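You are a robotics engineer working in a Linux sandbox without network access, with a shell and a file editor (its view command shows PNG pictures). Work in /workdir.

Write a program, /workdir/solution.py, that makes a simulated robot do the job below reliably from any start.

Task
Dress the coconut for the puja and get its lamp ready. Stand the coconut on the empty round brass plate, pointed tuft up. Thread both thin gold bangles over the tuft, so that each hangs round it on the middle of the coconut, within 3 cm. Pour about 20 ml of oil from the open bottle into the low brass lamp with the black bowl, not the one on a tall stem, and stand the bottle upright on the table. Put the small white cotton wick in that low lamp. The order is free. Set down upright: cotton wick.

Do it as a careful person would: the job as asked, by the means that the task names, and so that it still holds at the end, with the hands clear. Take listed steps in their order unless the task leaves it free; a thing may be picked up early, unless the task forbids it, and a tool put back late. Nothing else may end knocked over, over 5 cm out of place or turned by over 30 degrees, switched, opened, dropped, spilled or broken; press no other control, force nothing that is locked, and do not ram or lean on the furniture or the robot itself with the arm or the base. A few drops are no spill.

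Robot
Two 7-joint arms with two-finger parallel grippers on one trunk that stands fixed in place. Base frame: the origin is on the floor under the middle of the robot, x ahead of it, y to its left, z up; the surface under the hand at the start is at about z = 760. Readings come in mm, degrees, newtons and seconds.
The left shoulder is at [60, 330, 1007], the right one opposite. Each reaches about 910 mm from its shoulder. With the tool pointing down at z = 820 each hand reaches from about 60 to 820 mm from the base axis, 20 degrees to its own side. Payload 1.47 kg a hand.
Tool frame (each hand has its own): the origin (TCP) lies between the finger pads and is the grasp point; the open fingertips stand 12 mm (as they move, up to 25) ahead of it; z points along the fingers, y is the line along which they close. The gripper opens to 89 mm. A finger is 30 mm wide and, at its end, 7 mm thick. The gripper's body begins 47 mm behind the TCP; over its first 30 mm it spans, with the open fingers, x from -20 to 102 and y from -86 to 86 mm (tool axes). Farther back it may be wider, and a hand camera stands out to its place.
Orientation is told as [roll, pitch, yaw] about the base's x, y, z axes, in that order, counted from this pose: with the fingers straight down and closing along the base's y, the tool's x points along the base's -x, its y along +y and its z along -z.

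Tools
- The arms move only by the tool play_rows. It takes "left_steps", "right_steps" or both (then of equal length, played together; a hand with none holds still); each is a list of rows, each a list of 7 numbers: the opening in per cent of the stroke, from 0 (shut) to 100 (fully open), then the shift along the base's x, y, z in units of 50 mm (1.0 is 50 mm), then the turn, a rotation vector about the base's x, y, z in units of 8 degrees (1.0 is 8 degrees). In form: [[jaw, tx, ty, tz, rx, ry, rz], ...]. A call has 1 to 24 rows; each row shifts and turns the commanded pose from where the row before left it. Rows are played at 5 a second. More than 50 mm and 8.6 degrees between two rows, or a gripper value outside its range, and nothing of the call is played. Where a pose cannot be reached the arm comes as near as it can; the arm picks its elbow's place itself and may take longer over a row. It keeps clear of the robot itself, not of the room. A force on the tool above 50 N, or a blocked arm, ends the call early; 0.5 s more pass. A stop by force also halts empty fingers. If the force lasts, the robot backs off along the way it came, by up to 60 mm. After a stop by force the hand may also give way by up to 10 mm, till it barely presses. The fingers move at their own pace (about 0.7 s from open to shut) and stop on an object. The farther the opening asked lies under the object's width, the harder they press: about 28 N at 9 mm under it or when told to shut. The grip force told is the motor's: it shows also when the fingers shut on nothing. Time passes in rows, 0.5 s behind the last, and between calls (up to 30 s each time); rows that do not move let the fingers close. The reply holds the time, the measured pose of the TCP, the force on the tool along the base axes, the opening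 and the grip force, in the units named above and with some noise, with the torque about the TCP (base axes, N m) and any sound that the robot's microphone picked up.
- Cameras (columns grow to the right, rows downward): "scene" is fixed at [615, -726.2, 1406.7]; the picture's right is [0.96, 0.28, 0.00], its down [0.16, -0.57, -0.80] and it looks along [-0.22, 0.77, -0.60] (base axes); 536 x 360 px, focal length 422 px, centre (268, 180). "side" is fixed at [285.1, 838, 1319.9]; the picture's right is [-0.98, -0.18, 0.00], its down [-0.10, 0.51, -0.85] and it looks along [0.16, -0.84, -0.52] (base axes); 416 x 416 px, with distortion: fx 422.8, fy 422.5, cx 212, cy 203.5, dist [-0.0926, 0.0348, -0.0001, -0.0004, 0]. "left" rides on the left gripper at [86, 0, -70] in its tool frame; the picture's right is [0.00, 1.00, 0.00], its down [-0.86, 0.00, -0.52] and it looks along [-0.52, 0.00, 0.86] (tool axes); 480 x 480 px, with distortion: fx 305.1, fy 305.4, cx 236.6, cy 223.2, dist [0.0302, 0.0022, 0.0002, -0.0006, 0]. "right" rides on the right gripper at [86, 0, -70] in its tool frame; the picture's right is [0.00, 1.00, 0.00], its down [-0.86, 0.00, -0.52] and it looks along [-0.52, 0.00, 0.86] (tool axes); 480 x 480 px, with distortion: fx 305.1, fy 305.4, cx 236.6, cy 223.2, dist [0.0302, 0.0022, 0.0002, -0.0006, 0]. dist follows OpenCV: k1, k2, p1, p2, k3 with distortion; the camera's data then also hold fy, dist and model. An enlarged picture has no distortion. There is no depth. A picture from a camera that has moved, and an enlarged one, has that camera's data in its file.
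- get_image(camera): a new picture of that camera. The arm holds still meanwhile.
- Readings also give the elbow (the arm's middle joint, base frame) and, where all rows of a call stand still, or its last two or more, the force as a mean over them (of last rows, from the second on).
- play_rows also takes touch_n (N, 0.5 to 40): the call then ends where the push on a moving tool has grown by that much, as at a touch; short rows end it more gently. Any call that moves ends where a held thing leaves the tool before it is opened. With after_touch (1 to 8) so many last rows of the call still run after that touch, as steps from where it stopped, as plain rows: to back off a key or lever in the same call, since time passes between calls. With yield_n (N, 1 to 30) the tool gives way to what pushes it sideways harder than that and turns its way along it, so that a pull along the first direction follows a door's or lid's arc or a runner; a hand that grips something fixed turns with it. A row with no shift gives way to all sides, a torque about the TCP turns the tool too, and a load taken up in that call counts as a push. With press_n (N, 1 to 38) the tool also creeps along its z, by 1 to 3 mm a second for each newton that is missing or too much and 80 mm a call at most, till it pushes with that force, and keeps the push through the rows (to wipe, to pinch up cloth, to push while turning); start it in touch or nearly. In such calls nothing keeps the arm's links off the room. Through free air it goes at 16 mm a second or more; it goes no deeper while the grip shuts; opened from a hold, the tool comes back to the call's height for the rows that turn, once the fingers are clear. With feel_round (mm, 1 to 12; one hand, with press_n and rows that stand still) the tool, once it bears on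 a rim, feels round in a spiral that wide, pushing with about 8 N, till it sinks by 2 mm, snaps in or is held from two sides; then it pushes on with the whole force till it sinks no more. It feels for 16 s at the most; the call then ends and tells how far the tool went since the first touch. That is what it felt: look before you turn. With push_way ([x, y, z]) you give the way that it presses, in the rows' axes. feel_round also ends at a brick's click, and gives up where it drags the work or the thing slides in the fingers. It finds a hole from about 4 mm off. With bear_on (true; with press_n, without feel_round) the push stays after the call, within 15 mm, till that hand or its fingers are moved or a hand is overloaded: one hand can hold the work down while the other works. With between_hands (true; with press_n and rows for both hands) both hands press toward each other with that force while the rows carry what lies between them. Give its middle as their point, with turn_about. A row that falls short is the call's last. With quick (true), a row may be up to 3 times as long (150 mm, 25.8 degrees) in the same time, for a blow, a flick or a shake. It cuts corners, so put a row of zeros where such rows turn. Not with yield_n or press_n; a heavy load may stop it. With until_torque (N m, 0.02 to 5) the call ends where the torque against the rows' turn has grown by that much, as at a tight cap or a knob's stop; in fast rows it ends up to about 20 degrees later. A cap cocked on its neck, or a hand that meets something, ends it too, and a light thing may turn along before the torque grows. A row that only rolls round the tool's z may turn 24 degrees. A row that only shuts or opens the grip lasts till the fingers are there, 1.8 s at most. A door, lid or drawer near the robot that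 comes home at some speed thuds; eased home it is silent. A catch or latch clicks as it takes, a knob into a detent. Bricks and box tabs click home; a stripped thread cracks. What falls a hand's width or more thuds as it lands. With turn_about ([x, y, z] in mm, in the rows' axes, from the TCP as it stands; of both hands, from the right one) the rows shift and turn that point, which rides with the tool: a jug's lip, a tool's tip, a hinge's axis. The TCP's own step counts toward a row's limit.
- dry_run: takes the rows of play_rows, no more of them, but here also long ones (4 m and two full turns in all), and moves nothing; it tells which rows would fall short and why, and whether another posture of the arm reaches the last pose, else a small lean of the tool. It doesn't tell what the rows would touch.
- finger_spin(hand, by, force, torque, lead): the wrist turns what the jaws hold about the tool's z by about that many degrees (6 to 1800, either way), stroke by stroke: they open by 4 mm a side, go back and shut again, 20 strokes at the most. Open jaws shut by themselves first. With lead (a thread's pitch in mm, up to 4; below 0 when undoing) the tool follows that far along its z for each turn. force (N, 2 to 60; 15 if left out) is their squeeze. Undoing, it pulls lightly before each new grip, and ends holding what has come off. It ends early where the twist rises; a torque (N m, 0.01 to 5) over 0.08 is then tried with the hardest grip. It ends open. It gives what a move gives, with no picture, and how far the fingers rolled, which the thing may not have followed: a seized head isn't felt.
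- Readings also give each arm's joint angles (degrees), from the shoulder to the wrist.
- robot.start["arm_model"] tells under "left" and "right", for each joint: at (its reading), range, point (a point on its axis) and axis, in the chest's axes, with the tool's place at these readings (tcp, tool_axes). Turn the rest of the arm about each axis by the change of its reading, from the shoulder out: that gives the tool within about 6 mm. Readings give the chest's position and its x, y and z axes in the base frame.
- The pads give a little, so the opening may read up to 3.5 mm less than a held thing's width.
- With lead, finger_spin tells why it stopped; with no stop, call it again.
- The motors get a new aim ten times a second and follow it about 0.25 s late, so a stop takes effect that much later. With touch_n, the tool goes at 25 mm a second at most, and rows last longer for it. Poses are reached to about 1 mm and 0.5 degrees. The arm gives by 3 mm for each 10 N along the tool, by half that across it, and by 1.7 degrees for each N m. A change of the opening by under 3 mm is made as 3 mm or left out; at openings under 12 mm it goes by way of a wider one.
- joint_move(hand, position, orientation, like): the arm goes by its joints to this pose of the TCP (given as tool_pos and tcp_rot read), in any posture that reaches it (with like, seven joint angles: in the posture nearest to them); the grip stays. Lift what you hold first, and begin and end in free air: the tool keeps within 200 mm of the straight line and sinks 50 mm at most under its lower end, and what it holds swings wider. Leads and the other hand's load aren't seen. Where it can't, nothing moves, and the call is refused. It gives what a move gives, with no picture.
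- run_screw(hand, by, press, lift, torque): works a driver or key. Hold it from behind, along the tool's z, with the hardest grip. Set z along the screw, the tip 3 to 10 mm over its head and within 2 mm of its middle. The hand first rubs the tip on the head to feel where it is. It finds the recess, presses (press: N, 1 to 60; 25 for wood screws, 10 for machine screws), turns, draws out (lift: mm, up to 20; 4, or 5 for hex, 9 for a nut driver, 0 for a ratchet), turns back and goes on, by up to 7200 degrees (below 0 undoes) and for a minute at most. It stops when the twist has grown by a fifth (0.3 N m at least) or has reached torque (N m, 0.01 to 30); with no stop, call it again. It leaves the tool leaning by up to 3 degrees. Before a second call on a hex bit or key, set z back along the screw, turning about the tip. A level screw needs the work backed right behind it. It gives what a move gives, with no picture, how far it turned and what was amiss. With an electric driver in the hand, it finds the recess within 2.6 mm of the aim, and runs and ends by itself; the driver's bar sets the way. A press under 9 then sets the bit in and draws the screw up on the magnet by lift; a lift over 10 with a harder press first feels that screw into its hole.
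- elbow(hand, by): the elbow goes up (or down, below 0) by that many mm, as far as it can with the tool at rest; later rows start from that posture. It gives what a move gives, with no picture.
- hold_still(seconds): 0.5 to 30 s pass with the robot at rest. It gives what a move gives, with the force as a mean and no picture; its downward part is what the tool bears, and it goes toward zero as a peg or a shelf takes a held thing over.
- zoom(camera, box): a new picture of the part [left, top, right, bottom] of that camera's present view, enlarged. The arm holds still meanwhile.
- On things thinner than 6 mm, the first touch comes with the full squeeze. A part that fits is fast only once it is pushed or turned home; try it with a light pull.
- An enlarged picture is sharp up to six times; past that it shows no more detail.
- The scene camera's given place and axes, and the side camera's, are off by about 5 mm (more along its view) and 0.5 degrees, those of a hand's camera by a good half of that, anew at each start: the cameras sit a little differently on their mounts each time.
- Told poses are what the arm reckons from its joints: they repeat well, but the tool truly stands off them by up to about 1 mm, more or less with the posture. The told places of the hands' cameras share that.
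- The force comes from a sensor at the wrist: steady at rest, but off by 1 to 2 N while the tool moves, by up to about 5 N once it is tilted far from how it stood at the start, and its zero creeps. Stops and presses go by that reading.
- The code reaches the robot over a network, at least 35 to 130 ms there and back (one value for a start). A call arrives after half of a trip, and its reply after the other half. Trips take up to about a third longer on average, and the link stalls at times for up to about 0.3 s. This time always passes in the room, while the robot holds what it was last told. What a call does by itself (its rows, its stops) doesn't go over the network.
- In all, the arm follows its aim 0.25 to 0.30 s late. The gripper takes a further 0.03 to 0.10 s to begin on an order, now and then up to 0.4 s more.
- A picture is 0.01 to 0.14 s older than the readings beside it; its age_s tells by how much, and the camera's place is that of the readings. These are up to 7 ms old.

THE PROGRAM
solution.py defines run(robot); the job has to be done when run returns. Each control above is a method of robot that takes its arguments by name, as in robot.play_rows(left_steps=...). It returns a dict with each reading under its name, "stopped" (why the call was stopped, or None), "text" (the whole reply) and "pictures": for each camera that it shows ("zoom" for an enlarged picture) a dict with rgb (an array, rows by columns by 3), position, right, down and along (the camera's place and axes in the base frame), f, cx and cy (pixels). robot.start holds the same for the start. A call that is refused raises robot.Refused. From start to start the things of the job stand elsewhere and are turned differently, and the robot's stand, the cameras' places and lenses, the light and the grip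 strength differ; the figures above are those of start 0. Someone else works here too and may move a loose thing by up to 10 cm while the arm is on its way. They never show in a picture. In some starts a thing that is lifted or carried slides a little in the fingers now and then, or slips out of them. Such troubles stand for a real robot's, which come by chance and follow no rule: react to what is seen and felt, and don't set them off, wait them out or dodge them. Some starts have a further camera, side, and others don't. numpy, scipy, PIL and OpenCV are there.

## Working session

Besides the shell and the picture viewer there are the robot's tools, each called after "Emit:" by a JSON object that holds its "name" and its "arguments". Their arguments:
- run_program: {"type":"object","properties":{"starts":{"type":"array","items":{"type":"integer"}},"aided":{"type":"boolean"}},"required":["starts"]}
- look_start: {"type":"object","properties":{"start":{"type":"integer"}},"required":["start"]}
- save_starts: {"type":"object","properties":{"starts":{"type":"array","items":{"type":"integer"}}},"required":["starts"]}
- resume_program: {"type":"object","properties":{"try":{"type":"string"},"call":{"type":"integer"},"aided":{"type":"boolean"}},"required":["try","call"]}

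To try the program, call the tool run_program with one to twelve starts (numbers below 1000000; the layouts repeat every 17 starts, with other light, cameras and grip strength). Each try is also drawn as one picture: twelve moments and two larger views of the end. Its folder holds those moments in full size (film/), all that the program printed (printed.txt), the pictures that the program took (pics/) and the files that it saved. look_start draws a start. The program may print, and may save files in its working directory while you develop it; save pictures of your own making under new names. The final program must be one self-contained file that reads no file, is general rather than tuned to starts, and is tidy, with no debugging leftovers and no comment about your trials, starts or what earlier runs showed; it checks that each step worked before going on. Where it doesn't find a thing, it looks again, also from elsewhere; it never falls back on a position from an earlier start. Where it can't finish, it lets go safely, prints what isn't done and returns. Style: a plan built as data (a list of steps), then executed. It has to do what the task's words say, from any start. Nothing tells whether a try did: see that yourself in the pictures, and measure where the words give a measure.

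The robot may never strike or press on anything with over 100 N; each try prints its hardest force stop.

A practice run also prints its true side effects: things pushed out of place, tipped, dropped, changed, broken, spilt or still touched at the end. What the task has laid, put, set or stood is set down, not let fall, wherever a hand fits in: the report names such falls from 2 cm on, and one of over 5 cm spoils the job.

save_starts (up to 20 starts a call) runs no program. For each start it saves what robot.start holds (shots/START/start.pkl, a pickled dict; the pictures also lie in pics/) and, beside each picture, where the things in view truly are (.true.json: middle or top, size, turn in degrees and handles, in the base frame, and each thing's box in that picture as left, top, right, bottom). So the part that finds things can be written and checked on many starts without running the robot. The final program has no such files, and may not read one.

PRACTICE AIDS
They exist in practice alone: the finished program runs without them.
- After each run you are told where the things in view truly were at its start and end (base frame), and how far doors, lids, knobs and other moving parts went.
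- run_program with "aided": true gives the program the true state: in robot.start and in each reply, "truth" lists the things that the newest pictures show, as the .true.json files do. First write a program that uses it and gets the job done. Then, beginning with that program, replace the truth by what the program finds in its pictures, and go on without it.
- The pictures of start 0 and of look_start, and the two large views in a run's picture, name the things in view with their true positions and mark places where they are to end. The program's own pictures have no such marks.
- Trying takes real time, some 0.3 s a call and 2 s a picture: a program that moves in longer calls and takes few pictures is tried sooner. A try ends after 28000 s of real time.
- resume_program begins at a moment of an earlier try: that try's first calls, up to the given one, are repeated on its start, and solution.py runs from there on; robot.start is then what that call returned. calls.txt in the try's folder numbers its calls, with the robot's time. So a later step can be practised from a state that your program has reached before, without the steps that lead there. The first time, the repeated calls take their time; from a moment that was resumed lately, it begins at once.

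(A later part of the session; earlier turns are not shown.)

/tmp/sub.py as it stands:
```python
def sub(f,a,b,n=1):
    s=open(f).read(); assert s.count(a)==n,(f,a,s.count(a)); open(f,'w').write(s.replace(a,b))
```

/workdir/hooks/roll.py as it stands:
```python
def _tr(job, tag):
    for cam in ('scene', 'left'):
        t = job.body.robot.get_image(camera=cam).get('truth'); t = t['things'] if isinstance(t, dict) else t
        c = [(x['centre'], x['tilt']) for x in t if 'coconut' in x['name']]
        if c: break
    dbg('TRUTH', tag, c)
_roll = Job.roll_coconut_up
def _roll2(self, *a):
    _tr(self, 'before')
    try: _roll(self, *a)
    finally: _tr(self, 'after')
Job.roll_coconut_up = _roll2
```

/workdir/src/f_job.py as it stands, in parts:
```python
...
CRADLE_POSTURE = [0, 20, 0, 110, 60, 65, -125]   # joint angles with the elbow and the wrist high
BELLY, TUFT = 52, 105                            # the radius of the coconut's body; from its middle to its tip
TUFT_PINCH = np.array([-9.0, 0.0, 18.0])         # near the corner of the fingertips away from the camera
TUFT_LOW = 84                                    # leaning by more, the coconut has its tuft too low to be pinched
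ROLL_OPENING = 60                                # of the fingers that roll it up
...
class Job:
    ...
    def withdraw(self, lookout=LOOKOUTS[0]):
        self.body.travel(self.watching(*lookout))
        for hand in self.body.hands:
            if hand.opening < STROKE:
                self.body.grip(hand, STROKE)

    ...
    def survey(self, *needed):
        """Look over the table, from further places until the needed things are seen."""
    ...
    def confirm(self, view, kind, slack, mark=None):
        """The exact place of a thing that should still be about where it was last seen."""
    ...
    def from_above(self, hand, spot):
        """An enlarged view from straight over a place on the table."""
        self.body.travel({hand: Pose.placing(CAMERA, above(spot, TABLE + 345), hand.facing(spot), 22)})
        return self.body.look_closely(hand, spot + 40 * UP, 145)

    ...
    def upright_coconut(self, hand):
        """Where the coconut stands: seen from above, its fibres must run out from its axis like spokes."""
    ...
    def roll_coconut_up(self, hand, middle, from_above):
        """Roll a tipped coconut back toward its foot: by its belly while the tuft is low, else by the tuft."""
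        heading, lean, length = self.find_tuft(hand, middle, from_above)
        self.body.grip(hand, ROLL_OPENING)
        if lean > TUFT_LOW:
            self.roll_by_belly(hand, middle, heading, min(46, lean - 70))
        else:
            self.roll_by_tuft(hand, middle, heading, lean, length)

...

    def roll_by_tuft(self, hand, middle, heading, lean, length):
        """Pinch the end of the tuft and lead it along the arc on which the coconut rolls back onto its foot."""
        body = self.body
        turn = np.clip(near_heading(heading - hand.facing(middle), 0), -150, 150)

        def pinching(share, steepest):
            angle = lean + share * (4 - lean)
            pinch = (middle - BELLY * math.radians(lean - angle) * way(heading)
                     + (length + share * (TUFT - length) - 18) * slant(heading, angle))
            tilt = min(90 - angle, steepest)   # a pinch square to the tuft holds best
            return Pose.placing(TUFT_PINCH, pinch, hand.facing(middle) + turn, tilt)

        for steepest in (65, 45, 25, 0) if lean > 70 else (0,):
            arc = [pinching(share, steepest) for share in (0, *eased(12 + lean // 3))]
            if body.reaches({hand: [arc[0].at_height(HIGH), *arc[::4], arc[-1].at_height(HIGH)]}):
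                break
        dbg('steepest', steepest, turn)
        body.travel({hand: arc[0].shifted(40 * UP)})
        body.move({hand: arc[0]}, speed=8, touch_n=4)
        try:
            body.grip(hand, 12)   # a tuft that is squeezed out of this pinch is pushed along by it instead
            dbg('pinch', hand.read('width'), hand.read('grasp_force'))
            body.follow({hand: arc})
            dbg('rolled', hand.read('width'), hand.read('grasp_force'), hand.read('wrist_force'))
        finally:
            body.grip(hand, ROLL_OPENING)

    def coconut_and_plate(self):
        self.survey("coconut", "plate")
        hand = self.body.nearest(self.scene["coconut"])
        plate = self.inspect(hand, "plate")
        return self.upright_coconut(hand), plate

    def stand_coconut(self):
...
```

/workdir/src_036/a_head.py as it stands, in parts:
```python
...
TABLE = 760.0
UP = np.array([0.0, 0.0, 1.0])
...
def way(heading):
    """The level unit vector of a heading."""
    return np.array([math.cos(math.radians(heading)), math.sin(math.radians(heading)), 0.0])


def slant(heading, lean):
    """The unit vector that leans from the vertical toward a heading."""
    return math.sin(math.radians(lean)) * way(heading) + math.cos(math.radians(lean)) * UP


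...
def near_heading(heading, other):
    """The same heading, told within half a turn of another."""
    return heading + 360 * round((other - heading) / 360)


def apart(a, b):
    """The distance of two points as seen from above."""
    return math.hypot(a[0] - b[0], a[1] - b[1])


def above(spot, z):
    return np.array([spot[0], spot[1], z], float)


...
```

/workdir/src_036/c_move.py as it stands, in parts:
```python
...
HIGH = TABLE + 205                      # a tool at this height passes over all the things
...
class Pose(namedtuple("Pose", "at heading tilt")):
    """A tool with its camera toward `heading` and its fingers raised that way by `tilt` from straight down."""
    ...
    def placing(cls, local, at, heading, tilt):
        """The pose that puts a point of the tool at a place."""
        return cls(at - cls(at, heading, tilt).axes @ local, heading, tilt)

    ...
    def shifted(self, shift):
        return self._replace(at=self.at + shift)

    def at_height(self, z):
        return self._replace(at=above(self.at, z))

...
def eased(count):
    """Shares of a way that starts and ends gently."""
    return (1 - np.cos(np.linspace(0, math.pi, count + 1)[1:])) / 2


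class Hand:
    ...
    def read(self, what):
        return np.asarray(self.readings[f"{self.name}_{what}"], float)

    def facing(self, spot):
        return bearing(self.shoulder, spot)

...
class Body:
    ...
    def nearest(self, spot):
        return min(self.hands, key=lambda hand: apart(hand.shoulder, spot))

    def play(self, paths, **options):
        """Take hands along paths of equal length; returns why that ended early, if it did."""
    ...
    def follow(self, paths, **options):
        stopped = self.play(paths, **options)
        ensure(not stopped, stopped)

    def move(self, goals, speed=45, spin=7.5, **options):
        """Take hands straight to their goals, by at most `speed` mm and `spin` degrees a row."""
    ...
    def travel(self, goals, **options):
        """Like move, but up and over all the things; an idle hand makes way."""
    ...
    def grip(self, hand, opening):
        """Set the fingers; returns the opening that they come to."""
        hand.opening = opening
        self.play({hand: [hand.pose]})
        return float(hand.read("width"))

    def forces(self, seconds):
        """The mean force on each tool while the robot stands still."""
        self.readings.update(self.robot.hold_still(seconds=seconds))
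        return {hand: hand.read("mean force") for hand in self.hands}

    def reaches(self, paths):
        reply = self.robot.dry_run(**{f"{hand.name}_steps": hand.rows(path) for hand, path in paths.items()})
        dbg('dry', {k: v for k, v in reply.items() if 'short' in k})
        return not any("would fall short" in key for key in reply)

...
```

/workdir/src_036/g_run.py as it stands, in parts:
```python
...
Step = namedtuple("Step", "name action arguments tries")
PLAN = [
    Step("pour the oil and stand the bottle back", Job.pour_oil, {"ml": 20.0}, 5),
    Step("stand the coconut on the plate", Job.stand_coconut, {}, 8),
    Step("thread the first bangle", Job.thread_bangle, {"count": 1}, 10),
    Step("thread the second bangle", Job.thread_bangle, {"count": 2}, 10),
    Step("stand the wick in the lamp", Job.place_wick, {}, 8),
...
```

```bash
cd /workdir; cat > v/rolls.py <<'E'
import sys,glob,re
for f in sorted(glob.glob(f'/workdir/runs/{sys.argv[1]}_*/log.txt')):
    out=[f.split('/')[-2]]
    for l in open(f):
        w=l.split()
        if l.startswith('TRUTH tipped'): out.append('\n   TIP '+l[l.index('[('):].strip())
        elif l.startswith('TRUTH before'): out.append('| '+re.findall(r'(\d+)\)\]',l)[0] if re.findall(r'(\d+)\)\]',l) else '| ?')
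        elif l.startswith('TRUTH after'): out.append('->'+(re.findall(r'(\d+)\)\]',l) or ['?'])[0])
        elif l.startswith('tuft'): out.append(f'(L{w[2]} h{w[3]} a{w[4]})')
        elif l.startswith('belly'): out.append('belly')
        elif l.startswith('steepest'): out.append('st'+w[1])
        elif l.startswith('pinch'): out.append('p'+w[1])
        elif l.startswith('SETBACK') and 'rolled back' not in l: out.append('['+' '.join(w[1:])[:75]+']')
    print(*out)
E
python3 v/rolls.py 041
```

```text
041_start125 
   TIP [([521.0, 254.0, 809.0], 95)] | 95 (L108 h166 a100) belly ->67 | 110 (L110 h164 a112) belly ->75 | 78 (L104 h176 a78) st25 p27.7 ->6 [up stopped in row 10 (left hand): the held thing left the tool; the command] 
   TIP [([537.0, 230.0, 804.0], 110)] | 110 (L106 h148 a108) belly ->74 | 78 (L106 h152 a78) st25 p22.4 ->40 [up stopped in row 11 (left hand): the held thing left the tool; the command] | 40 (L102 h230 a46) st0 p13.2 ->40 [up stopped in row 7 (left hand): the held thing left the tool; the commande] | 40 (L98 h234 a52) st0 p14.0 ->76 [up stopped in row 10 (left hand): the held thing left the tool; the command] | 81 (L106 h240 a78) st25 p29.1 ->18 | 18 (L94 h246 a28) st0 p43.7 ->0 [up stopped in row 9 (left hand): the held thing left the tool; the commande] 
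   TIP [([607.0, 201.0, 802.0], 120)] | 120 (L102 h154 a114) belly ->81 | 110 (L102 h144 a106) belly ->76 | 110 (L102 h142 a106) belly ->79 | 95 (L104 h164 a94) belly ->80 | 96 (L106 h190 a98) belly ->79 | 96 (L104 h228 a92) belly ->79
041_start126 
   TIP [([488.0, 186.0, 804.0], 110)] | 110 (L108 h164 a106) belly ->75 | 102 (L102 h188 a98) belly ->97 | 102 (L106 h220 a98) belly ->75 | 102 (L106 h212 a100) belly ->89 | 102 (L104 h238 a98) belly ->87 | 102 (L104 h222 a100) belly ->74 | 102 (L106 h214 a102) belly ->78 | 102 (L106 h216 a100) belly ->73 | 102 (L106 h210 a100) belly ->76 | 102 (L108 h208 a104) belly ->87 | 102 (L104 h232 a98) belly ->74 | 102 (L104 h224 a100) belly ->74 | 102 (L104 h208 a100) belly ->91 | 102 (L104 h238 a98) belly ->88 | 102 (L108 h222 a100) belly ->74 | 102 (L106 h216 a102) belly ->77 | 102 (L108 h204 a102) belly ->90 | 102 (L106 h234 a100) belly ->82 | 102 (L108 h216 a104) belly ->82 | 102 (L106 h240 a100) belly ->75
041_start133 
   TIP [([487.0, 469.0, 804.0], 110)] | 110 (L106 h74 a110) belly ->73 | 95 (L104 h90 a78) st65 p12.0 ->95 | 95 (L104 h90 a92) belly ->74 | 102 (L106 h86 a102) belly ->72 | 110 (L104 h44 a106) belly ->77 | 110 (L108 h52 a110) belly ->73 | 110 (L112 h64 a112) belly ->70 | 110 (L100 h56 a102) belly ->82 | 110 (L102 h66 a104) belly ->80 | 101 (L106 h84 a98) belly ->74 | 110 (L102 h78 a106) belly ->76 | 110 (L108 h74 a110) belly ->72 | 110 (L108 h60 a110) belly ->75 | 95 (L104 h78 a96) belly ->71 | 120 (L98 h76 a110) belly ->81 | 78 (L104 h74 a80) st65 p25.5 ->0
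041_start134 
   TIP [([564.0, 381.0, 804.0], 110)] | 110 (L106 h102 a106) belly ->78 | 78 (L106 h110 a74) st65 p23.5 ->110 | 110 (L106 h122 a106) belly ->77 | 78 (L106 h130 a80) st25 p24.0 ->0 [up stopped in row 11 (left hand): the held thing left the tool; the command] 
   TIP [([591.0, 323.0, 804.0], 110)] | 110 (L106 h126 a108) belly ->79 | 110 (L106 h134 a106) belly ->77 | 110 (L106 h130 a106) belly ->77 | 110 (L108 h126 a108) belly ->76 | 110 (L108 h126 a110) belly ->75 | 112 (L104 h126 a108) belly ->78 | 112 (L106 h130 a110) belly ->78 | 113 (L106 h132 a110) belly ->78 | 102 (L106 h130 a100) belly ->76 | 114 (L106 h138 a112) belly ->78 | 115 (L106 h138 a110) belly ->80 | 81 (L106 h138 a82) st0 p24.4 ->38 [up stopped in row 23 (left hand): the held thing left the tool; the command] | 38 (L110 h138 a36) st0 p26.8 ->11
041_start31 
   TIP [([554.0, 457.0, 804.0], 102)] | 102 (L102 h94 a94) belly ->93 | 102 (L110 h100 a102) belly ->80 | 102 (L108 h124 a102) belly ->94 | 102 (L110 h154 a106) belly ->79 | 102 (L106 h164 a102) belly ->73 | 102 (L108 h174 a102) belly ->79 | 102 (L108 h152 a102) belly ->82 | 102 (L106 h174 a100) belly ->82 | 102 (L108 h160 a100) belly ->76 | 102 (L106 h170 a100) belly ->73 | 102 (L106 h174 a100) belly ->83 | 102 (L108 h162 a102) belly ->73 | 102 (L106 h162 a96) belly ->77 | 102 (L108 h160 a100) belly ->74 | 102 (L104 h168 a96) belly ->77 | 102 (L108 h170 a100) belly ->86 | 102 (L108 h154 a100) belly ->78 | 102 (L100 h144 a88) belly ->101 | 102 (L108 h168 a104) belly ->71 | 102 (L106 h154 a96) belly ->77
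041_start44 
   TIP [([510.0, 209.0, 818.0], 71)] | 71 (L104 h158 a70) st0 p28.9 ->4 
   TIP [([606.0, 244.0, 804.0], 110)] | 110 (L106 h88 a108) belly ->75 | 78 (L104 h86 a74) st65 p26.5 ->1 
   TIP [([551.0, 138.0, 818.0], 71)] | 71 (L104 h150 a76) st0 p24.8 ->117 [up stopped in row 22 (left hand): the held thing left the tool; the command] | 115 (L106 h122 a114) belly ->75 | 115 (L104 h140 a112) belly ->74 | 112 (L108 h126 a112) belly ->84 | 97 (L106 h152 a100) belly ->77 | 78 (L106 h140 a84) st25 p27.5 ->10 [up stopped in row 17 (left hand): the held thing left the tool; the command]
041_start46 
   TIP [([469.0, 228.0, 809.0], 95)] | 95 (L104 h90 a96) belly ->71 | 78 (L104 h86 a82) st65 p22.0 ->0 
   TIP [([559.0, 158.0, 804.0], 110)] | 110 (L106 h50 a112) belly ->75 | 100 (L106 h56 a104) belly ->84 | 100 (L102 h64 a102) belly ->88 | 102 (L104 h42 a106) belly ->89 | 102 (L104 h8 a104) belly ->91 | 102 (L110 h350 a108) belly ->87 | 102 (L112 h330 a108) belly ->82 | 102 (L102 h308 a102) belly ->85 | 102 (L110 h290 a106) belly ->78 | 100 (L104 h274 a100) belly ->71 | 102 (L108 h302 a104) belly ->83 | 102 (L110 h298 a106) belly ->81 | 102 (L110 h292 a106) belly ->81
041_start48 
   TIP [([480.0, 461.0, 804.0], 110)] | 110 (L110 h90 a110) belly ->71 | 110 (L108 h94 a110) belly ->71 | 110 (L110 h106 a110) belly ->71 | 110 (L104 h104 a108) belly ->72 | 110 (L108 h94 a108) belly ->72 | 110 (L102 h88 a106) belly ->75 | 110 (L102 h74 a102) belly ->82 | 110 (L106 h82 a108) belly ->78 | 110 (L102 h86 a106) belly ->78 | 110 (L102 h94 a106) belly ->75 | 102 (L104 h108 a100) belly ->76 | 102 (L106 h92 a100) belly ->84 | 102 (L108 h74 a102) belly ->90 | 102 (L110 h46 a102) belly ->89 | 102 (L110 h38 a106) belly ->84 | 102 (L110 h18 a106) belly ->89 | 102 (L112 h356 a108) belly ->86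 | 102 (L104 h328 a102) belly ->84 | 102 (L106 h312 a104) belly ->78 | 102 (L108 h288 a104) belly ->71
```

```bash
cd /workdir; python3 - <<'E'
import sys,re; sys.path.insert(0,'v')
from sub import sub
f='src/f_job.py'
s=open(f).read()
a=s.index('    def roll_by_tuft('); b=s.index('    def coconut_and_plate(')
s=s[:a]+'''    def roll_by_tuft(self, hand, middle, heading, lean, length):
        """Pinch the end of the tuft and lead it along the arc on which the coconut rolls back onto its foot."""
        body = self.body
        turn = np.clip(near_heading(heading - hand.facing(middle), 0), -150, 150)

        def arc(steepest, width):
            """The thinner the tuft is in the pinch, the higher that has to end."""
            first, last = length - 18, np.interp(width, *TUFT_TAPER)
            poses = []
            for share in (0, *eased(12 + lean // 3)):
                angle = lean * (1 - share)
                pinch = (middle - BELLY * math.radians(lean - angle) * way(heading)
                         + (first + share * (last - first)) * slant(heading, angle))
                poses.append(Pose.placing(TUFT_PINCH, above(pinch, max(pinch[2], TABLE + 13)),
                                          hand.facing(middle) + turn, np.clip(90 - angle, -12, steepest)))
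            return poses

        for steepest in (65, 45, 25, 0) if lean > 70 else (0,):   # a pinch square to the tuft holds best
            path = arc(steepest, 25)
            if body.reaches({hand: [path[0].at_height(HIGH), *path[::4], path[-1].at_height(HIGH)]}):
                break
        dbg('steepest', steepest, turn)
        body.travel({hand: path[0].shifted(40 * UP)})
        body.move({hand: path[0]}, speed=8, touch_n=4)
        try:
            width = body.grip(hand, 12)   # a tuft that is squeezed out of this pinch is pushed along by it instead
            dbg('pinch', hand.read('width'), hand.read('grasp_force'))
            body.follow({hand: arc(steepest, width)})
            dbg('rolled', hand.read('width'), hand.read('grasp_force'), hand.read('wrist_force'))
        finally:
            body.grip(hand, ROLL_OPENING)

'''+s[b:]
open(f,'w').write(s)
sub(f,'''        if lean > TUFT_LOW:
''','''        if lean > TUFT_LOW and self.setbacks % 2:
''')
sub(f,'''toward its foot: by its belly while the tuft is low, else by the tuft."""''','''toward its foot by its tuft; while that is low, by turns also by its belly."""''')
sub(f,'TUFT_LOW = 84 ','TUFT_LOW = 104')
sub(f,'''BELLY, TUFT = 52, 105                            # the radius of the coconut's body; from its middle to its tip
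''','''BELLY = 52                                       # the radius of the coconut's body
TUFT_TAPER = [14, 19, 31], [87, 99, 81]          # by the width of a pinch, how far from the middle it holds the tuft
''')
E
cat > hooks/roll3.py <<'E'
def _tip(job, far):
    job.survey("coconut", "plate"); body = job.body; hand = body.nearest(job.scene["coconut"])
    c = job.confirm(job.from_above(hand, job.scene["coconut"]), "coconut", 35)
    t = body.robot.get_image(camera=hand.name).get('truth'); t = t['things'] if isinstance(t, dict) else t
    if [x['tilt'] for x in t if 'coconut' in x['name']][0] > 10: return
    def cost(h): return sum(max(0, 110 + 50 * (k == 'plate') - apart(c + d * way(h), p)) for d in (70, 150, 210) for k in ("plate", "wick", "bottle", "lamp") for p in job.scene.things[k]) + max(0, 430 - (c + 120 * way(h))[0]) + 3 * max(0, (c + 200 * way(h))[0] - 620) + 40 * job.chance.random()
    h = min(range(0, 360, 10), key=cost)
    hh = near_heading(h, hand.facing(c))
    if abs(hh - hand.facing(c)) > 90: hh = near_heading(h + 180, hand.facing(c))
    p = Pose.placing(np.array([0, 0, 18.]), c + 142 * UP, hh, 0)
    body.travel({hand: p}, speed=45); body.grip(hand, 0)
    body.play({hand: [Pose.placing(np.array([0, 0, 18.]), c + 52 * UP + 52 * math.radians(far * s) * way(h) + 90 * slant(h, far * s), hh, 0) for s in eased(20)]})
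    body.grip(hand, 60); body.forces(2)
    job.withdraw()
    _tr(job, f'tipped {h} {far}')
def _up(job):
    job.survey("coconut"); job.upright_coconut(job.body.nearest(job.scene["coconut"]))
PLAN[:] = [s for far in (95, 100, 40, 100, 90) for s in (Step('tip', _tip, {'far': far}, 1), Step('up', _up, {}, 5))]
print = lambda *a, **k: None
_dbg = dbg
def dbg(*a):
    import builtins
    if _LOG:
        with np.printoptions(precision=1, suppress=True, legacy='1.25'): builtins.print(*a, file=_LOG, flush=True)
E
sed -i "s/        elif l.startswith('pinch'): out.append('p'+w\[1\])/&\n        elif l.startswith('rolled'): out.append('w'+w[1]+' Fz'+w[-1].strip(']'))/; s/' '.join(w\[1:\])\[:75\]/(lambda t: 'LEFT '+w[5] if 'held thing' in t else 'TOUCH' if 'force on' in t else t[:50])(' '.join(w[1:]))/" v/rolls.py
python3 build.py hooks/roll.py hooks/roll3.py
```

```text
1364 lines
```

Emit:
{"name": "run_program", "arguments": {"starts": [48,46,125,126,133,134], "aided": true}}

```text
start 48: the program ran to its end; ended at 446 s after 278 calls; force stops 0; side effects: none; picture: runs/042_start48/film.png
truly, at the start (base frame, mm): coconut middle [528.0, 364.0, 838.0], turned 90.0 degrees; brass flower plate middle [487.0, -9.0, 769.0], turned 180.0 degrees; gold bangle middle [346.0, 172.0, 762.0], turned 40.0 degrees; gold bangle middle [404.0, -273.0, 762.0], turned -125.0 degrees; lamp oil bottle middle [509.0, -377.0, 834.0], turned 79.0 degrees; low brass lamp middle [523.0, -246.0, 781.0], turned -83.0 degrees; puja table top [720.0, 0.0, 760.0], turned -90.0 degrees; cotton wick middle [390.0, 291.0, 774.0], turned 8.0 degrees; kubera lamp top [529.0, -245.0, 782.0], turned -83.0 degrees; rose petal middle [649.0, 347.0, 766.0], turned 66.0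 degrees; rose petal middle [677.0, 310.0, 766.0], turned 96.0 degrees; rose petal middle [673.0, 335.0, 766.0], turned -100.0 degrees; rose petal middle [671.0, 369.0, 766.0], turned -108.0 degrees; rose petal middle [704.0, 301.0, 766.0], turned -33.0 degrees; rose petal middle [702.0, 336.0, 766.0], turned -172.0 degrees; rose petal middle [710.0, 317.0, 766.0], turned 142.0 degrees
truly, at the end (base frame, mm): coconut middle [536.0, 242.0, 838.0], turned 66.0 degrees; brass flower plate middle [487.0, -9.0, 769.0], turned 180.0 degrees; gold bangle middle [346.0, 172.0, 762.0], turned 40.0 degrees; gold bangle middle [404.0, -273.0, 762.0], turned -125.0 degrees; lamp oil bottle middle [509.0, -377.0, 834.0], turned 79.0 degrees; low brass lamp middle [523.0, -246.0, 781.0], turned -83.0 degrees; puja table top [720.0, 0.0, 760.0], turned -90.0 degrees; cotton wick middle [390.0, 291.0, 774.0], turned 8.0 degrees; kubera lamp top [529.0, -245.0, 782.0], turned -83.0 degrees; rose petal middle [687.0, 346.0, 766.0], turned 57.0 degrees; rose petal middle [708.0, 305.0, 766.0], turned 87.0 degrees; rose petal middle [709.0, 331.0, 766.0], turned -109.0 degrees; rose petal middle [711.0, 364.0, 766.0], turned -116.0 degrees; rose petal middle [733.0, 292.0, 766.0], turned -43.0 degrees; rose petal middle [736.0, 327.0, 766.0], turned 179.0 degrees; rose petal middle [729.0, 351.0, 768.0], turned 109.0 degrees
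truly, parts that move: cash box lock turns from 0 (shut) to 90 (open) degrees: 0 at the start, 0 to 0 on the way, 0 at the end; cash box lid turns from 0 (shut) to 105 (open) degrees: -0 at the start, -0 to -0 on the way, -0 at the end; rubber key tag turns from 0 (shut) to 100 (open) degrees: -0 at the start, -0 to -0 on the way, -0 at the end

start 46: the program ran to its end; ended at 468 s after 284 calls; force stops 0; side effects: flower plate was pushed out of place; picture: runs/042_start46/film.png
truly, at the start (base frame, mm): coconut middle [492.0, 145.0, 838.0], turned -12.0 degrees; brass flower plate middle [495.0, -20.0, 769.0], turned -90.0 degrees; gold bangle middle [363.0, 244.0, 762.0], turned 9.0 degrees; gold bangle middle [370.0, -262.0, 762.0], turned -7.0 degrees; lamp oil bottle middle [439.0, -348.0, 834.0], turned 136.0 degrees; low brass lamp middle [540.0, -179.0, 781.0], turned 66.0 degrees; puja table top [720.0, 0.0, 760.0], turned -90.0 degrees; cotton wick middle [339.0, 419.0, 774.0], turned -162.0 degrees; kubera lamp top [535.0, -177.0, 782.0], turned 66.0 degrees; oil bottle cap middle [600.0, -420.0, 767.0], turned -90.0 degrees
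truly, at the end (base frame, mm): coconut middle [573.0, -15.0, 839.0], turned 14.0 degrees; brass flower plate middle [452.0, -62.0, 769.0], turned -98.0 degrees; gold bangle middle [363.0, 244.0, 762.0], turned 9.0 degrees; gold bangle middle [370.0, -262.0, 762.0], turned -7.0 degrees; lamp oil bottle middle [439.0, -348.0, 834.0], turned 136.0 degrees; low brass lamp middle [540.0, -179.0, 781.0], turned 66.0 degrees; puja table top [720.0, 0.0, 760.0], turned -90.0 degrees; cotton wick middle [339.0, 419.0, 774.0], turned -162.0 degrees; kubera lamp top [535.0, -177.0, 782.0], turned 66.0 degrees; rubber key tag middle [711.0, -3.0, 783.0], turned to -0.0 degrees (shut 0.0, open 100.0); turmeric rice grain middle [706.0, -11.0, 768.0], turned -87.0 degrees; turmeric rice grain middle [709.0, -15.0, 768.0], turned -65.0 degrees; turmeric rice grain middle [710.0, -11.0, 768.0], turned -63.0 degrees; turmeric rice grain middle [712.0, -22.0, 768.0], turned -4.0 degrees; turmeric rice grain middle [714.0, -24.0, 768.0], turned 0.0 degrees; large split ring middle [726.0, -18.0, 769.0], turned to -0.0 degrees (shut 0.0, open 110.0)
truly, parts that move: rubber key tag turns from 0 (shut) to 100 (open) degrees: -0 at the start, -0.1 to -0 on the way, -0 at the end; cash box lock turns from 0 (shut) to 90 (open) degrees: 0 at the start, 0 to 0 on the way, 0 at the end; cash box lid turns from 0 (shut) to 105 (open) degrees: -0 at the start, -0 to -0 on the way, -0 at the end; large split ring turns from 0 (shut) to 110 (open) degrees: -0 at the start, -0 to -0 on the way, -0 at the end; medallion turns from 0 (shut) to 100 (open) degrees: 0 at the start, 0 to 0 on the way, 0 at the end

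start 125: the program ran to its end; ended at 630 s after 498 calls; force stops 0; side effects: coconut tipped; picture: runs/042_start125/film.png
truly, at the start (base frame, mm): coconut middle [580.0, 200.0, 838.0], turned -90.0 degrees; brass flower plate middle [545.0, 30.0, 769.0], turned -90.0 degrees; gold bangle middle [440.0, 211.0, 762.0], turned -8.0 degrees; gold bangle middle [421.0, -221.0, 762.0], turned -96.0 degrees; lamp oil bottle middle [431.0, -437.0, 834.0], turned 156.0 degrees; low brass lamp middle [534.0, -165.0, 781.0], turned -167.0 degrees; puja table top [770.0, 50.0, 760.0], turned -90.0 degrees; cotton wick middle [538.0, 370.0, 774.0], turned -144.0 degrees; kubera lamp top [535.0, -171.0, 782.0], turned -167.0 degrees
truly, at the end (base frame, mm): coconut middle [801.0, 178.0, 805.0], turned -176.0 degrees; brass flower plate middle [545.0, 30.0, 769.0], turned -90.0 degrees; gold bangle middle [440.0, 211.0, 762.0], turned -8.0 degrees; gold bangle middle [421.0, -221.0, 762.0], turned -96.0 degrees; lamp oil bottle middle [431.0, -437.0, 834.0], turned 156.0 degrees; low brass lamp middle [534.0, -165.0, 781.0], turned -167.0 degrees; puja table top [770.0, 50.0, 760.0], turned -90.0 degrees; cotton wick middle [538.0, 370.0, 774.0], turned -144.0 degrees; kubera lamp top [535.0, -171.0, 782.0], turned -167.0 degrees
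truly, parts that move: rubber key tag turns from 0 (shut) to 100 (open) degrees: -0 at the start, -0.1 to -0 on the way, -0.1 at the end; cash box lock turns from 0 (shut) to 90 (open) degrees: 0 at the start, 0 to 0 on the way, 0 at the end; cash box lid turns from 0 (shut) to 105 (open) degrees: -0 at the start, -0 to -0 on the way, -0 at the end; large split ring turns from 0 (shut) to 110 (open) degrees: -0 at the start, -0 to -0 on the way, -0 at the end; medallion turns from 0 (shut) to 100 (open) degrees: 0 at the start, 0 to 0 on the way, 0 at the end; tag jump ring turns from 0 (shut) to 75 (open) degrees: -0.2 at the start, -0.2 to -0.2 on the way, -0.2 at the end

start 126: the program ran to its end; ended at 647 s after 416 calls; force stops 0; side effects: none; picture: runs/042_start126/film.png
truly, at the start (base frame, mm): coconut middle [578.0, 129.0, 838.0], turned 84.0 degrees; brass flower plate middle [545.0, -70.0, 769.0], turned -90.0 degrees; gold bangle middle [428.0, 198.0, 762.0], turned 52.0 degrees; gold bangle middle [559.0, -330.0, 762.0], turned 108.0 degrees; lamp oil bottle middle [441.0, -512.0, 834.0], turned 55.0 degrees; low brass lamp middle [425.0, -350.0, 781.0], turned -39.0 degrees; puja table top [770.0, -50.0, 760.0], turned -90.0 degrees; cotton wick middle [499.0, 258.0, 774.0], turned -173.0 degrees; kubera lamp top [429.0, -345.0, 782.0], turned -39.0 degrees; cash box lock middle [702.0, 505.0, 826.0], turned to 0.0 degrees (shut 0.0, open 90.0); cash box lid middle [746.0, 505.0, 840.0], turned to -0.0 degrees (shut 0.0, open 105.0); cash box middle [745.0, 505.0, 790.0], turned -90.0 degrees
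truly, at the end (base frame, mm): coconut middle [600.0, 279.0, 838.0], turned -130.0 degrees; brass flower plate middle [545.0, -70.0, 769.0], turned -90.0 degrees; gold bangle middle [428.0, 198.0, 762.0], turned 52.0 degrees; gold bangle middle [559.0, -330.0, 762.0], turned 108.0 degrees; lamp oil bottle middle [441.0, -512.0, 834.0], turned 55.0 degrees; low brass lamp middle [425.0, -350.0, 781.0], turned -39.0 degrees; puja table top [770.0, -50.0, 760.0], turned -90.0 degrees; cotton wick middle [494.0, 260.0, 774.0], turned 178.0 degrees; kubera lamp top [429.0, -345.0, 782.0], turned -39.0 degrees; rose petal middle [704.0, 296.0, 766.0], turned 65.0 degrees; rose petal middle [726.0, 317.0, 766.0], turned -108.0 degrees; rose petal middle [728.0, 284.0, 766.0], turned -100.0 degrees; rose petal middle [731.0, 259.0, 766.0], turned 96.0 degrees; rose petal middle [746.0, 307.0, 769.0], turned 118.0 degrees; steel petal plate middle [750.0, 293.0, 769.0], turned -91.0 degrees; rose petal middle [756.0, 284.0, 766.0], turned -173.0 degrees
truly, parts that move: cash box lock turns from 0 (shut) to 90 (open) degrees: 0 at the start, 0 to 0 on the way, 0 at the end; cash box lid turns from 0 (shut) to 105 (open) degrees: -0 at the start, -0 to -0 on the way, -0 at the end; rubber key tag turns from 0 (shut) to 100 (open) degrees: -0 at the start, -0 to -0 on the way, -0 at the end; locker door turns from 0 (shut) to 120 (open) degrees: 0 at the start, 0 to 0 on the way, 0 at the end

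start 133: the program ran to its end; ended at 463 s after 275 calls; force stops 0; side effects: none; picture: runs/042_start133/film.png
truly, at the start (base frame, mm): coconut middle [528.0, 364.0, 838.0], turned 90.0 degrees; brass flower plate middle [487.0, -9.0, 769.0], turned -180.0 degrees; gold bangle middle [346.0, 172.0, 762.0], turned 40.0 degrees; gold bangle middle [404.0, -273.0, 762.0], turned -125.0 degrees; lamp oil bottle middle [509.0, -377.0, 834.0], turned 79.0 degrees; low brass lamp middle [523.0, -246.0, 781.0], turned -83.0 degrees; puja table top [720.0, 0.0, 760.0], turned -90.0 degrees; cotton wick middle [390.0, 291.0, 774.0], turned 9.0 degrees; kubera lamp top [529.0, -245.0, 782.0], turned -83.0 degrees
truly, at the end (base frame, mm): coconut middle [493.0, 194.0, 838.0], turned 21.0 degrees; brass flower plate middle [487.0, -9.0, 769.0], turned -180.0 degrees; gold bangle middle [346.0, 172.0, 762.0], turned 40.0 degrees; gold bangle middle [404.0, -273.0, 762.0], turned -125.0 degrees; lamp oil bottle middle [509.0, -377.0, 834.0], turned 79.0 degrees; low brass lamp middle [523.0, -246.0, 781.0], turned -83.0 degrees; puja table top [720.0, 0.0, 760.0], turned -90.0 degrees; cotton wick middle [390.0, 291.0, 774.0], turned 9.0 degrees; kubera lamp top [529.0, -245.0, 782.0], turned -83.0 degrees; rose petal middle [666.0, 343.0, 766.0], turned 69.0 degrees; rose petal middle [696.0, 308.0, 766.0], turned 99.0 degrees; rose petal middle [691.0, 332.0, 766.0], turned -97.0 degrees; rose petal middle [687.0, 366.0, 766.0], turned -105.0 degrees; rose petal middle [723.0, 300.0, 766.0], turned -31.0 degrees; rose petal middle [707.0, 357.0, 769.0], turned 121.0 degrees; rose petal middle [719.0, 334.0, 766.0], turned -170.0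 degrees
truly, parts that move: cash box lock turns from 0 (shut) to 90 (open) degrees: 0 at the start, 0 to 0 on the way, 0 at the end; cash box lid turns from 0 (shut) to 105 (open) degrees: -0 at the start, -0 to -0 on the way, -0 at the end; rubber key tag turns from 0 (shut) to 100 (open) degrees: -0 at the start, -0 to -0 on the way, -0 at the end

start 134: the program ran to its end; ended at 514 s after 305 calls; force stops 0; side effects: petal was pushed out of place; petal was pushed out of place; petal was pushed out of place; petal was pushed out of place; petal was pushed out of place; petal was pushed out of place; picture: runs/042_start134/film.png
truly, at the start (base frame, mm): coconut middle [523.0, 276.0, 838.0], turned -83.0 degrees; brass flower plate middle [495.0, 30.0, 769.0], turned -90.0 degrees; gold bangle middle [383.0, 308.0, 762.0], turned 152.0 degrees; gold bangle middle [554.0, -186.0, 762.0], turned 8.0 degrees; lamp oil bottle middle [675.0, -369.0, 834.0], turned 0.0 degrees; low brass lamp middle [390.0, -239.0, 781.0], turned -66.0 degrees; puja table top [720.0, 50.0, 760.0], turned -90.0 degrees; cotton wick middle [373.0, 446.0, 774.0], turned 140.0 degrees; kubera lamp top [395.0, -237.0, 782.0], turned -66.0 degrees
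truly, at the end (base frame, mm): coconut middle [554.0, 246.0, 838.0], turned -62.0 degrees; brass flower plate middle [494.0, 28.0, 769.0], turned -90.0 degrees; gold bangle middle [383.0, 308.0, 762.0], turned 152.0 degrees; gold bangle middle [554.0, -186.0, 762.0], turned 8.0 degrees; lamp oil bottle middle [675.0, -369.0, 834.0], turned 0.0 degrees; low brass lamp middle [390.0, -239.0, 781.0], turned -66.0 degrees; puja table top [720.0, 50.0, 760.0], turned -90.0 degrees; cotton wick middle [373.0, 446.0, 774.0], turned 140.0 degrees; kubera lamp top [395.0, -237.0, 782.0], turned -66.0 degrees; rose petal middle [643.0, 316.0, 762.0], turned 120.0 degrees; rose petal middle [650.0, 362.0, 766.0], turned -39.0 degrees; rose petal middle [666.0, 359.0, 767.0], turned -90.0 degrees; rose petal middle [689.0, 294.0, 761.0], turned 124.0 degrees; rose petal middle [688.0, 305.0, 762.0], turned 40.0 degrees; rose petal middle [681.0, 345.0, 768.0], turned 112.0 degrees; rose petal middle [694.0, 304.0, 762.0], turned -113.0 degrees
truly, parts that move: left table drawer slides from 0 (shut) to 260 (open) mm: 0 at the start, 0 to 0 on the way, 0 at the end; rubber key tag turns from 0 (shut) to 100 (open) degrees: -0 at the start, -0.1 to 0.1 on the way, 0.1 at the end; large split ring turns from 0 (shut) to 110 (open) degrees: -0 at the start, -0 to -0 on the way, -0 at the end; cash box lock turns from 0 (shut) to 90 (open) degrees: 0 at the start, 0 to 0 on the way, 0 at the end; medallion turns from 0 (shut) to 100 (open) degrees: 0.1 at the start, 0.1 to 0.1 on the way, 0.1 at the end; cash box lid turns from 0 (shut) to 105 (open) degrees: -0 at the start, -0 to -0 on the way, -0 at the end
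```

```bash
cd /workdir; python3 v/rolls.py 042
```

```text
042_start125 
   TIP [([530.0, 307.0, 801.0], 115)] | 115 (L106 h154 a114) st25 p22.1 w18.8 Fz11.7 ->12 | 12 (L112 h176 a20) st0 p12.0 w12.0 Fz-0.1 ->106 | 119 (L102 h336 a116) st0 ->119 [up a pose is out of reach] | 119 (L104 h334 a116) ->119 [up a pose is out of reach] | 119 (L102 h332 a118) st0 ->119 [up a pose is out of reach] | 119 (L104 h332 a118) st0 ->119 [up a pose is out of reach] | 119 (L98 h332 a116) ->119 [up a pose is out of reach] | 119 (L96 h334 a114) st0 ->119 [up a pose is out of reach] | 119 (L100 h334 a116) ->119 [up a pose is out of reach] | 119 (L104 h332 a118) st0 ->119 [up a pose is out of reach] | 119 (L98 h334 a114) st0 ->119 [up a pose is out of reach] | 119 (L102 h332 a118) ->119 [up a pose is out of reach] | 119 (L100 h334 a114) st0 ->119 [up a pose is out of reach] | 119 (L102 h332 a118) ->119 [up a pose is out of reach] | 119 (L104 h336 a116) st0 ->119 [up a pose is out of reach] | 119 (L104 h332 a118) st0 ->119 [up a pose is out of reach] | 119 (L100 h334 a114) ->119 [up a pose is out of reach] | 119 (L102 h336 a116) st0 ->119 [up a pose is out of reach] | 119 (L104 h332 a118) ->119 [up a pose is out of reach] | 119 (L102 h332 a118) st0 ->119 [up a pose is out of reach] | 119 (L102 h332 a118) st0 ->119 [up a pose is out of reach] | 119 (L102 h332 a118) ->119 [up a pose is out of reach] | 119 (L102 h336 a116) st0 ->119 [up a pose is out of reach] | 119 (L102 h336 a116) ->119 [up a pose is out of reach] | 119 (L104 h334 a116) st0 ->119 [up a pose is out of reach]
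042_start126 
   TIP [([491.0, 114.0, 804.0], 110)] | 110 (L102 h202 a102) st25 p30.7 ->110 [LEFT 8] | 110 (L102 h200 a102) st25 p30.7 ->110 [LEFT 8] | 110 (L104 h198 a104) st25 p32.5 w28.7 Fz14.9 ->10 
   TIP [([522.0, 235.0, 804.0], 102)] | 102 (L104 h226 a98) st45 p30.4 ->102 [LEFT 9] | 102 (L104 h224 a100) st25 p32.8 w31.3 Fz12.2 ->0 
   TIP [([491.0, 389.0, 804.0], 110)] | 110 (L102 h152 a104) st25 p25.2 ->78 [LEFT 23] | 78 (L108 h148 a76) st25 p22.3 w20.0 Fz6.2 ->0 
   TIP [([633.0, 384.0, 820.0], 73)] | 73 (L108 h84 a70) st0 ->73 [TOUCH] | 73 (L108 h80 a72) st65 ->73 [TOUCH] | 73 (L106 h82 a74) st65 ->73 [TOUCH] | 73 (L106 h82 a70) st0 p17.7 ->95 [LEFT 12] | 95 (L110 h82 a76) st65 p11.9 w11.9 Fz0.6 ->95 | 95 (L106 h82 a92) st65 p20.3 w18.8 Fz7.5 ->0
042_start133 
   TIP [([497.0, 429.0, 809.0], 95)] | 95 (L102 h132 a90) st65 p29.5 w26.0 Fz16.7 ->120 | 120 (L106 h128 a118) belly ->77 | 110 (L102 h124 a108) st65 p28.8 w26.8 Fz18.4 ->0 
   TIP [([495.0, 375.0, 804.0], 110)] | 110 (L108 h116 a110) st65 p23.5 w21.2 Fz9.3 ->0 
   TIP [([540.0, 305.0, 832.0], 40)] | 40 (L100 h108 a54) st0 p12.5 w12.0 Fz ->1 
   TIP [([541.0, 334.0, 809.0], 95)] | 95 (L106 h94 a94) st65 p24.8 w22.8 Fz10.5 ->0 
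   TIP [([525.0, 320.0, 804.0], 110)] | 110 (L108 h74 a110) st65 p22.5 w19.5 Fz8.3 ->0
042_start134 
   TIP [([446.0, 180.0, 802.0], 120)] | 120 (L102 h190 a116) st25 p29.7 w26.0 Fz14.6 ->8 
   TIP [([496.0, 229.0, 804.0], 102)] | 102 (L108 h182 a104) st25 p25.3 w17.6 Fz16.5 ->1 
   TIP [([502.0, 209.0, 804.0], 102)] | 102 (L104 h198 a100) st25 p28.8 w26.8 Fz9.3 ->24 | 24 (L108 h202 a24) st0 p32.3 w31.7 Fz10.6 ->6 
   TIP [([591.0, 308.0, 809.0], 101)] | 101 (L104 h96 a98) st65 p25.3 w24.4 Fz10.6 ->14 | 14 (L94 h88 a26) st0 p12.1 w12.1 Fz-0.3 ->110 | 110 (L104 h222 a106) st65 p29.3 w28.4 Fz17.6 ->0 
   TIP [([553.0, 348.0, 818.0], 71)] | 71 (L106 h92 a70) st0 p24.0 w22.4 Fz7.5 ->0
042_start46 
   TIP [([468.0, 228.0, 804.0], 110)] | 110 (L108 h128 a110) st45 p19.5 w14.5 Fz11.5 ->0 
   TIP [([496.0, 156.0, 809.0], 95)] | 95 (L106 h124 a96) st25 p20.5 ->0 [LEFT 12] 
   TIP [([551.0, 104.0, 832.0], 43)] | 43 (L102 h120 a44) st0 p12.5 ->43 [LEFT 1] | 43 (L106 h124 a42) st0 p15.2 ->113 [LEFT 6] | 110 (L108 h114 a112) st25 p20.8 ->3 [LEFT 18] 
   TIP [([593.0, 144.0, 808.0], 101)] | 101 (L104 h78 a100) st65 p24.0 w21.2 Fz9.6 ->0 
   TIP [([599.0, 109.0, 808.0], 101)] | 101 (L102 h76 a100) st45 p26.5 w22.8 Fz11.1 ->2
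042_start48 
   TIP [([496.0, 425.0, 809.0], 95)] | 95 (L108 h128 a96) st65 p19.2 w15.5 Fz8.6 ->0 
   TIP [([529.0, 276.0, 809.0], 95)] | 95 (L106 h240 a94) st65 p27.4 w25.2 Fz11.8 ->1 
   TIP [([483.0, 432.0, 804.0], 110)] | 110 (L106 h152 a108) st45 p21.8 w18.5 Fz15.7 ->7 
   TIP [([551.0, 466.0, 804.0], 110)] | 110 (L102 h84 a106) st65 p25.9 ->40 [LEFT 14] | 40 (L106 h78 a42) st0 p10.7 w13.3 Fz ->1 
   TIP [([560.0, 373.0, 809.0], 95)] | 95 (L104 h78 a90) st65 p24.1 ->40 [LEFT 7] | 40 (L102 h76 a44) st0 p10.7 w12.6 Fz0.6 ->0
```

```bash
cd /workdir; python3 - <<'E'
import sys,re; sys.path.insert(0,'v')
from sub import sub
f='src/f_job.py'
sub(f,'[87, 99, 81]          #','[87, 100, 86]         #')
sub('src/g_run.py','Job.stand_coconut, {}, 8','Job.stand_coconut, {}, 12')
E
python3 build.py final; awk 'length>120' solution.py; grep -c dbg solution.py; cp solution.py final_043.py; cp -r src src_043; grep -n -A12 "^BELLY" solution.py | head -20; sed -n '/def roll_coconut_up/,/def coconut_and_plate/p' solution.py
```

```text
1255 lines
0
580:BELLY = 52                                       # the radius of the coconut's body
581-TUFT_TAPER = [14, 19, 31], [87, 100, 86]         # by the width of a pinch, how far from the middle it holds the tuft
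582-TUFT_PINCH = np.array([-9.0, 0.0, 18.0])         # near the corner of the fingertips away from the camera
583-TUFT_LOW = 104                                   # leaning by more, the coconut has its tuft too low to be pinched
584-ROLL_OPENING = 60                                # of the fingers that roll it up
585-CENTRED = 18                                     # so near the plate's middle the coconut is well placed
586-
587-PLATE_FLOOR, LAMP_FLOOR = 4, 22
588-BANGLE_SEAT, OVER_TUFT = 114, 174                # the heights at which a bangle rests, and passes over the tuft
589-HELD_AT_TIPS, HELD_DEEP = 17.3 * UP, 12.0 * UP   # its middle in the tool frame, as first taken and as taken anew
590-PROP_RADIUS, PROP_HEIGHT = 112, 16.5             # its middle, from the plate's, as it leans on the plate's rim
591-PROP_TILT = 25                                   # its slope there
592-OFF_PLATE = 122                                  # so far from the plate's middle it lies flat on the table
    def roll_coconut_up(self, hand, middle, from_above):
        """Roll a tipped coconut back toward its foot by its tuft; while that is low, by turns also by its belly."""
        heading, lean, length = self.find_tuft(hand, middle, from_above)
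        self.body.grip(hand, ROLL_OPENING)
        if lean > TUFT_LOW and self.setbacks % 2:
            self.roll_by_belly(hand, middle, heading, min(46, lean - 70))
        else:
            self.roll_by_tuft(hand, middle, heading, lean, length)

    def roll_by_belly(self, hand, middle, heading, angle):
        """Lay the fingertips on the coconut like two rails, and draw them away from its tuft."""
        body, rail = self.body, math.sqrt(BELLY ** 2 - (ROLL_OPENING / 2) ** 2)
        stroke = math.radians(angle) * (BELLY + rail)
        turn = (heading - hand.facing(middle) + 90) % 180 - 90
        start = middle + 0.2 * stroke * way(heading) + (rail + fingertips(ROLL_OPENING) + 14) * UP
        body.travel({hand: Pose(start, hand.facing(middle) + turn, 0)})
        ensure(body.feel_down(hand, 28, speed=2), "the fingers did not meet the coconut")
        body.play({hand: [hand.pose.shifted(-stroke * share * way(heading)) for share in eased(24)]}, press_n=7)
        hand.take_stand()

    def roll_by_tuft(self, hand, middle, heading, lean, length):
        """Pinch the end of the tuft and lead it along the arc on which the coconut rolls back onto its foot."""
        body = self.body
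        turn = np.clip(near_heading(heading - hand.facing(middle), 0), -150, 150)

        def arc(steepest, width):
            """The thinner the tuft is in the pinch, the higher that has to end."""
            first, last = length - 18, np.interp(width, *TUFT_TAPER)
            poses = []
            for share in (0, *eased(12 + lean // 3)):
                angle = lean * (1 - share)
                pinch = (middle - BELLY * math.radians(lean - angle) * way(heading)
                         + (first + share * (last - first)) * slant(heading, angle))
                poses.append(Pose.placing(TUFT_PINCH, above(pinch, max(pinch[2], TABLE + 13)),
                                          hand.facing(middle) + turn, np.clip(90 - angle, -12, steepest)))
            return poses

        for steepest in (65, 45, 25, 0) if lean > 70 else (0,):   # a pinch square to the tuft holds best
            path = arc(steepest, 25)
            if body.reaches({hand: [path[0].at_height(HIGH), *path[::4], path[-1].at_height(HIGH)]}):
                break
        body.travel({hand: path[0].shifted(40 * UP)})
        body.move({hand: path[0]}, speed=8, touch_n=4)
        try:
            width = body.grip(hand, 12)   # a tuft that is squeezed out of this pinch is pushed along by it instead
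            body.follow({hand: arc(steepest, width)})
        finally:
            body.grip(hand, ROLL_OPENING)

    def coconut_and_plate(self):
```

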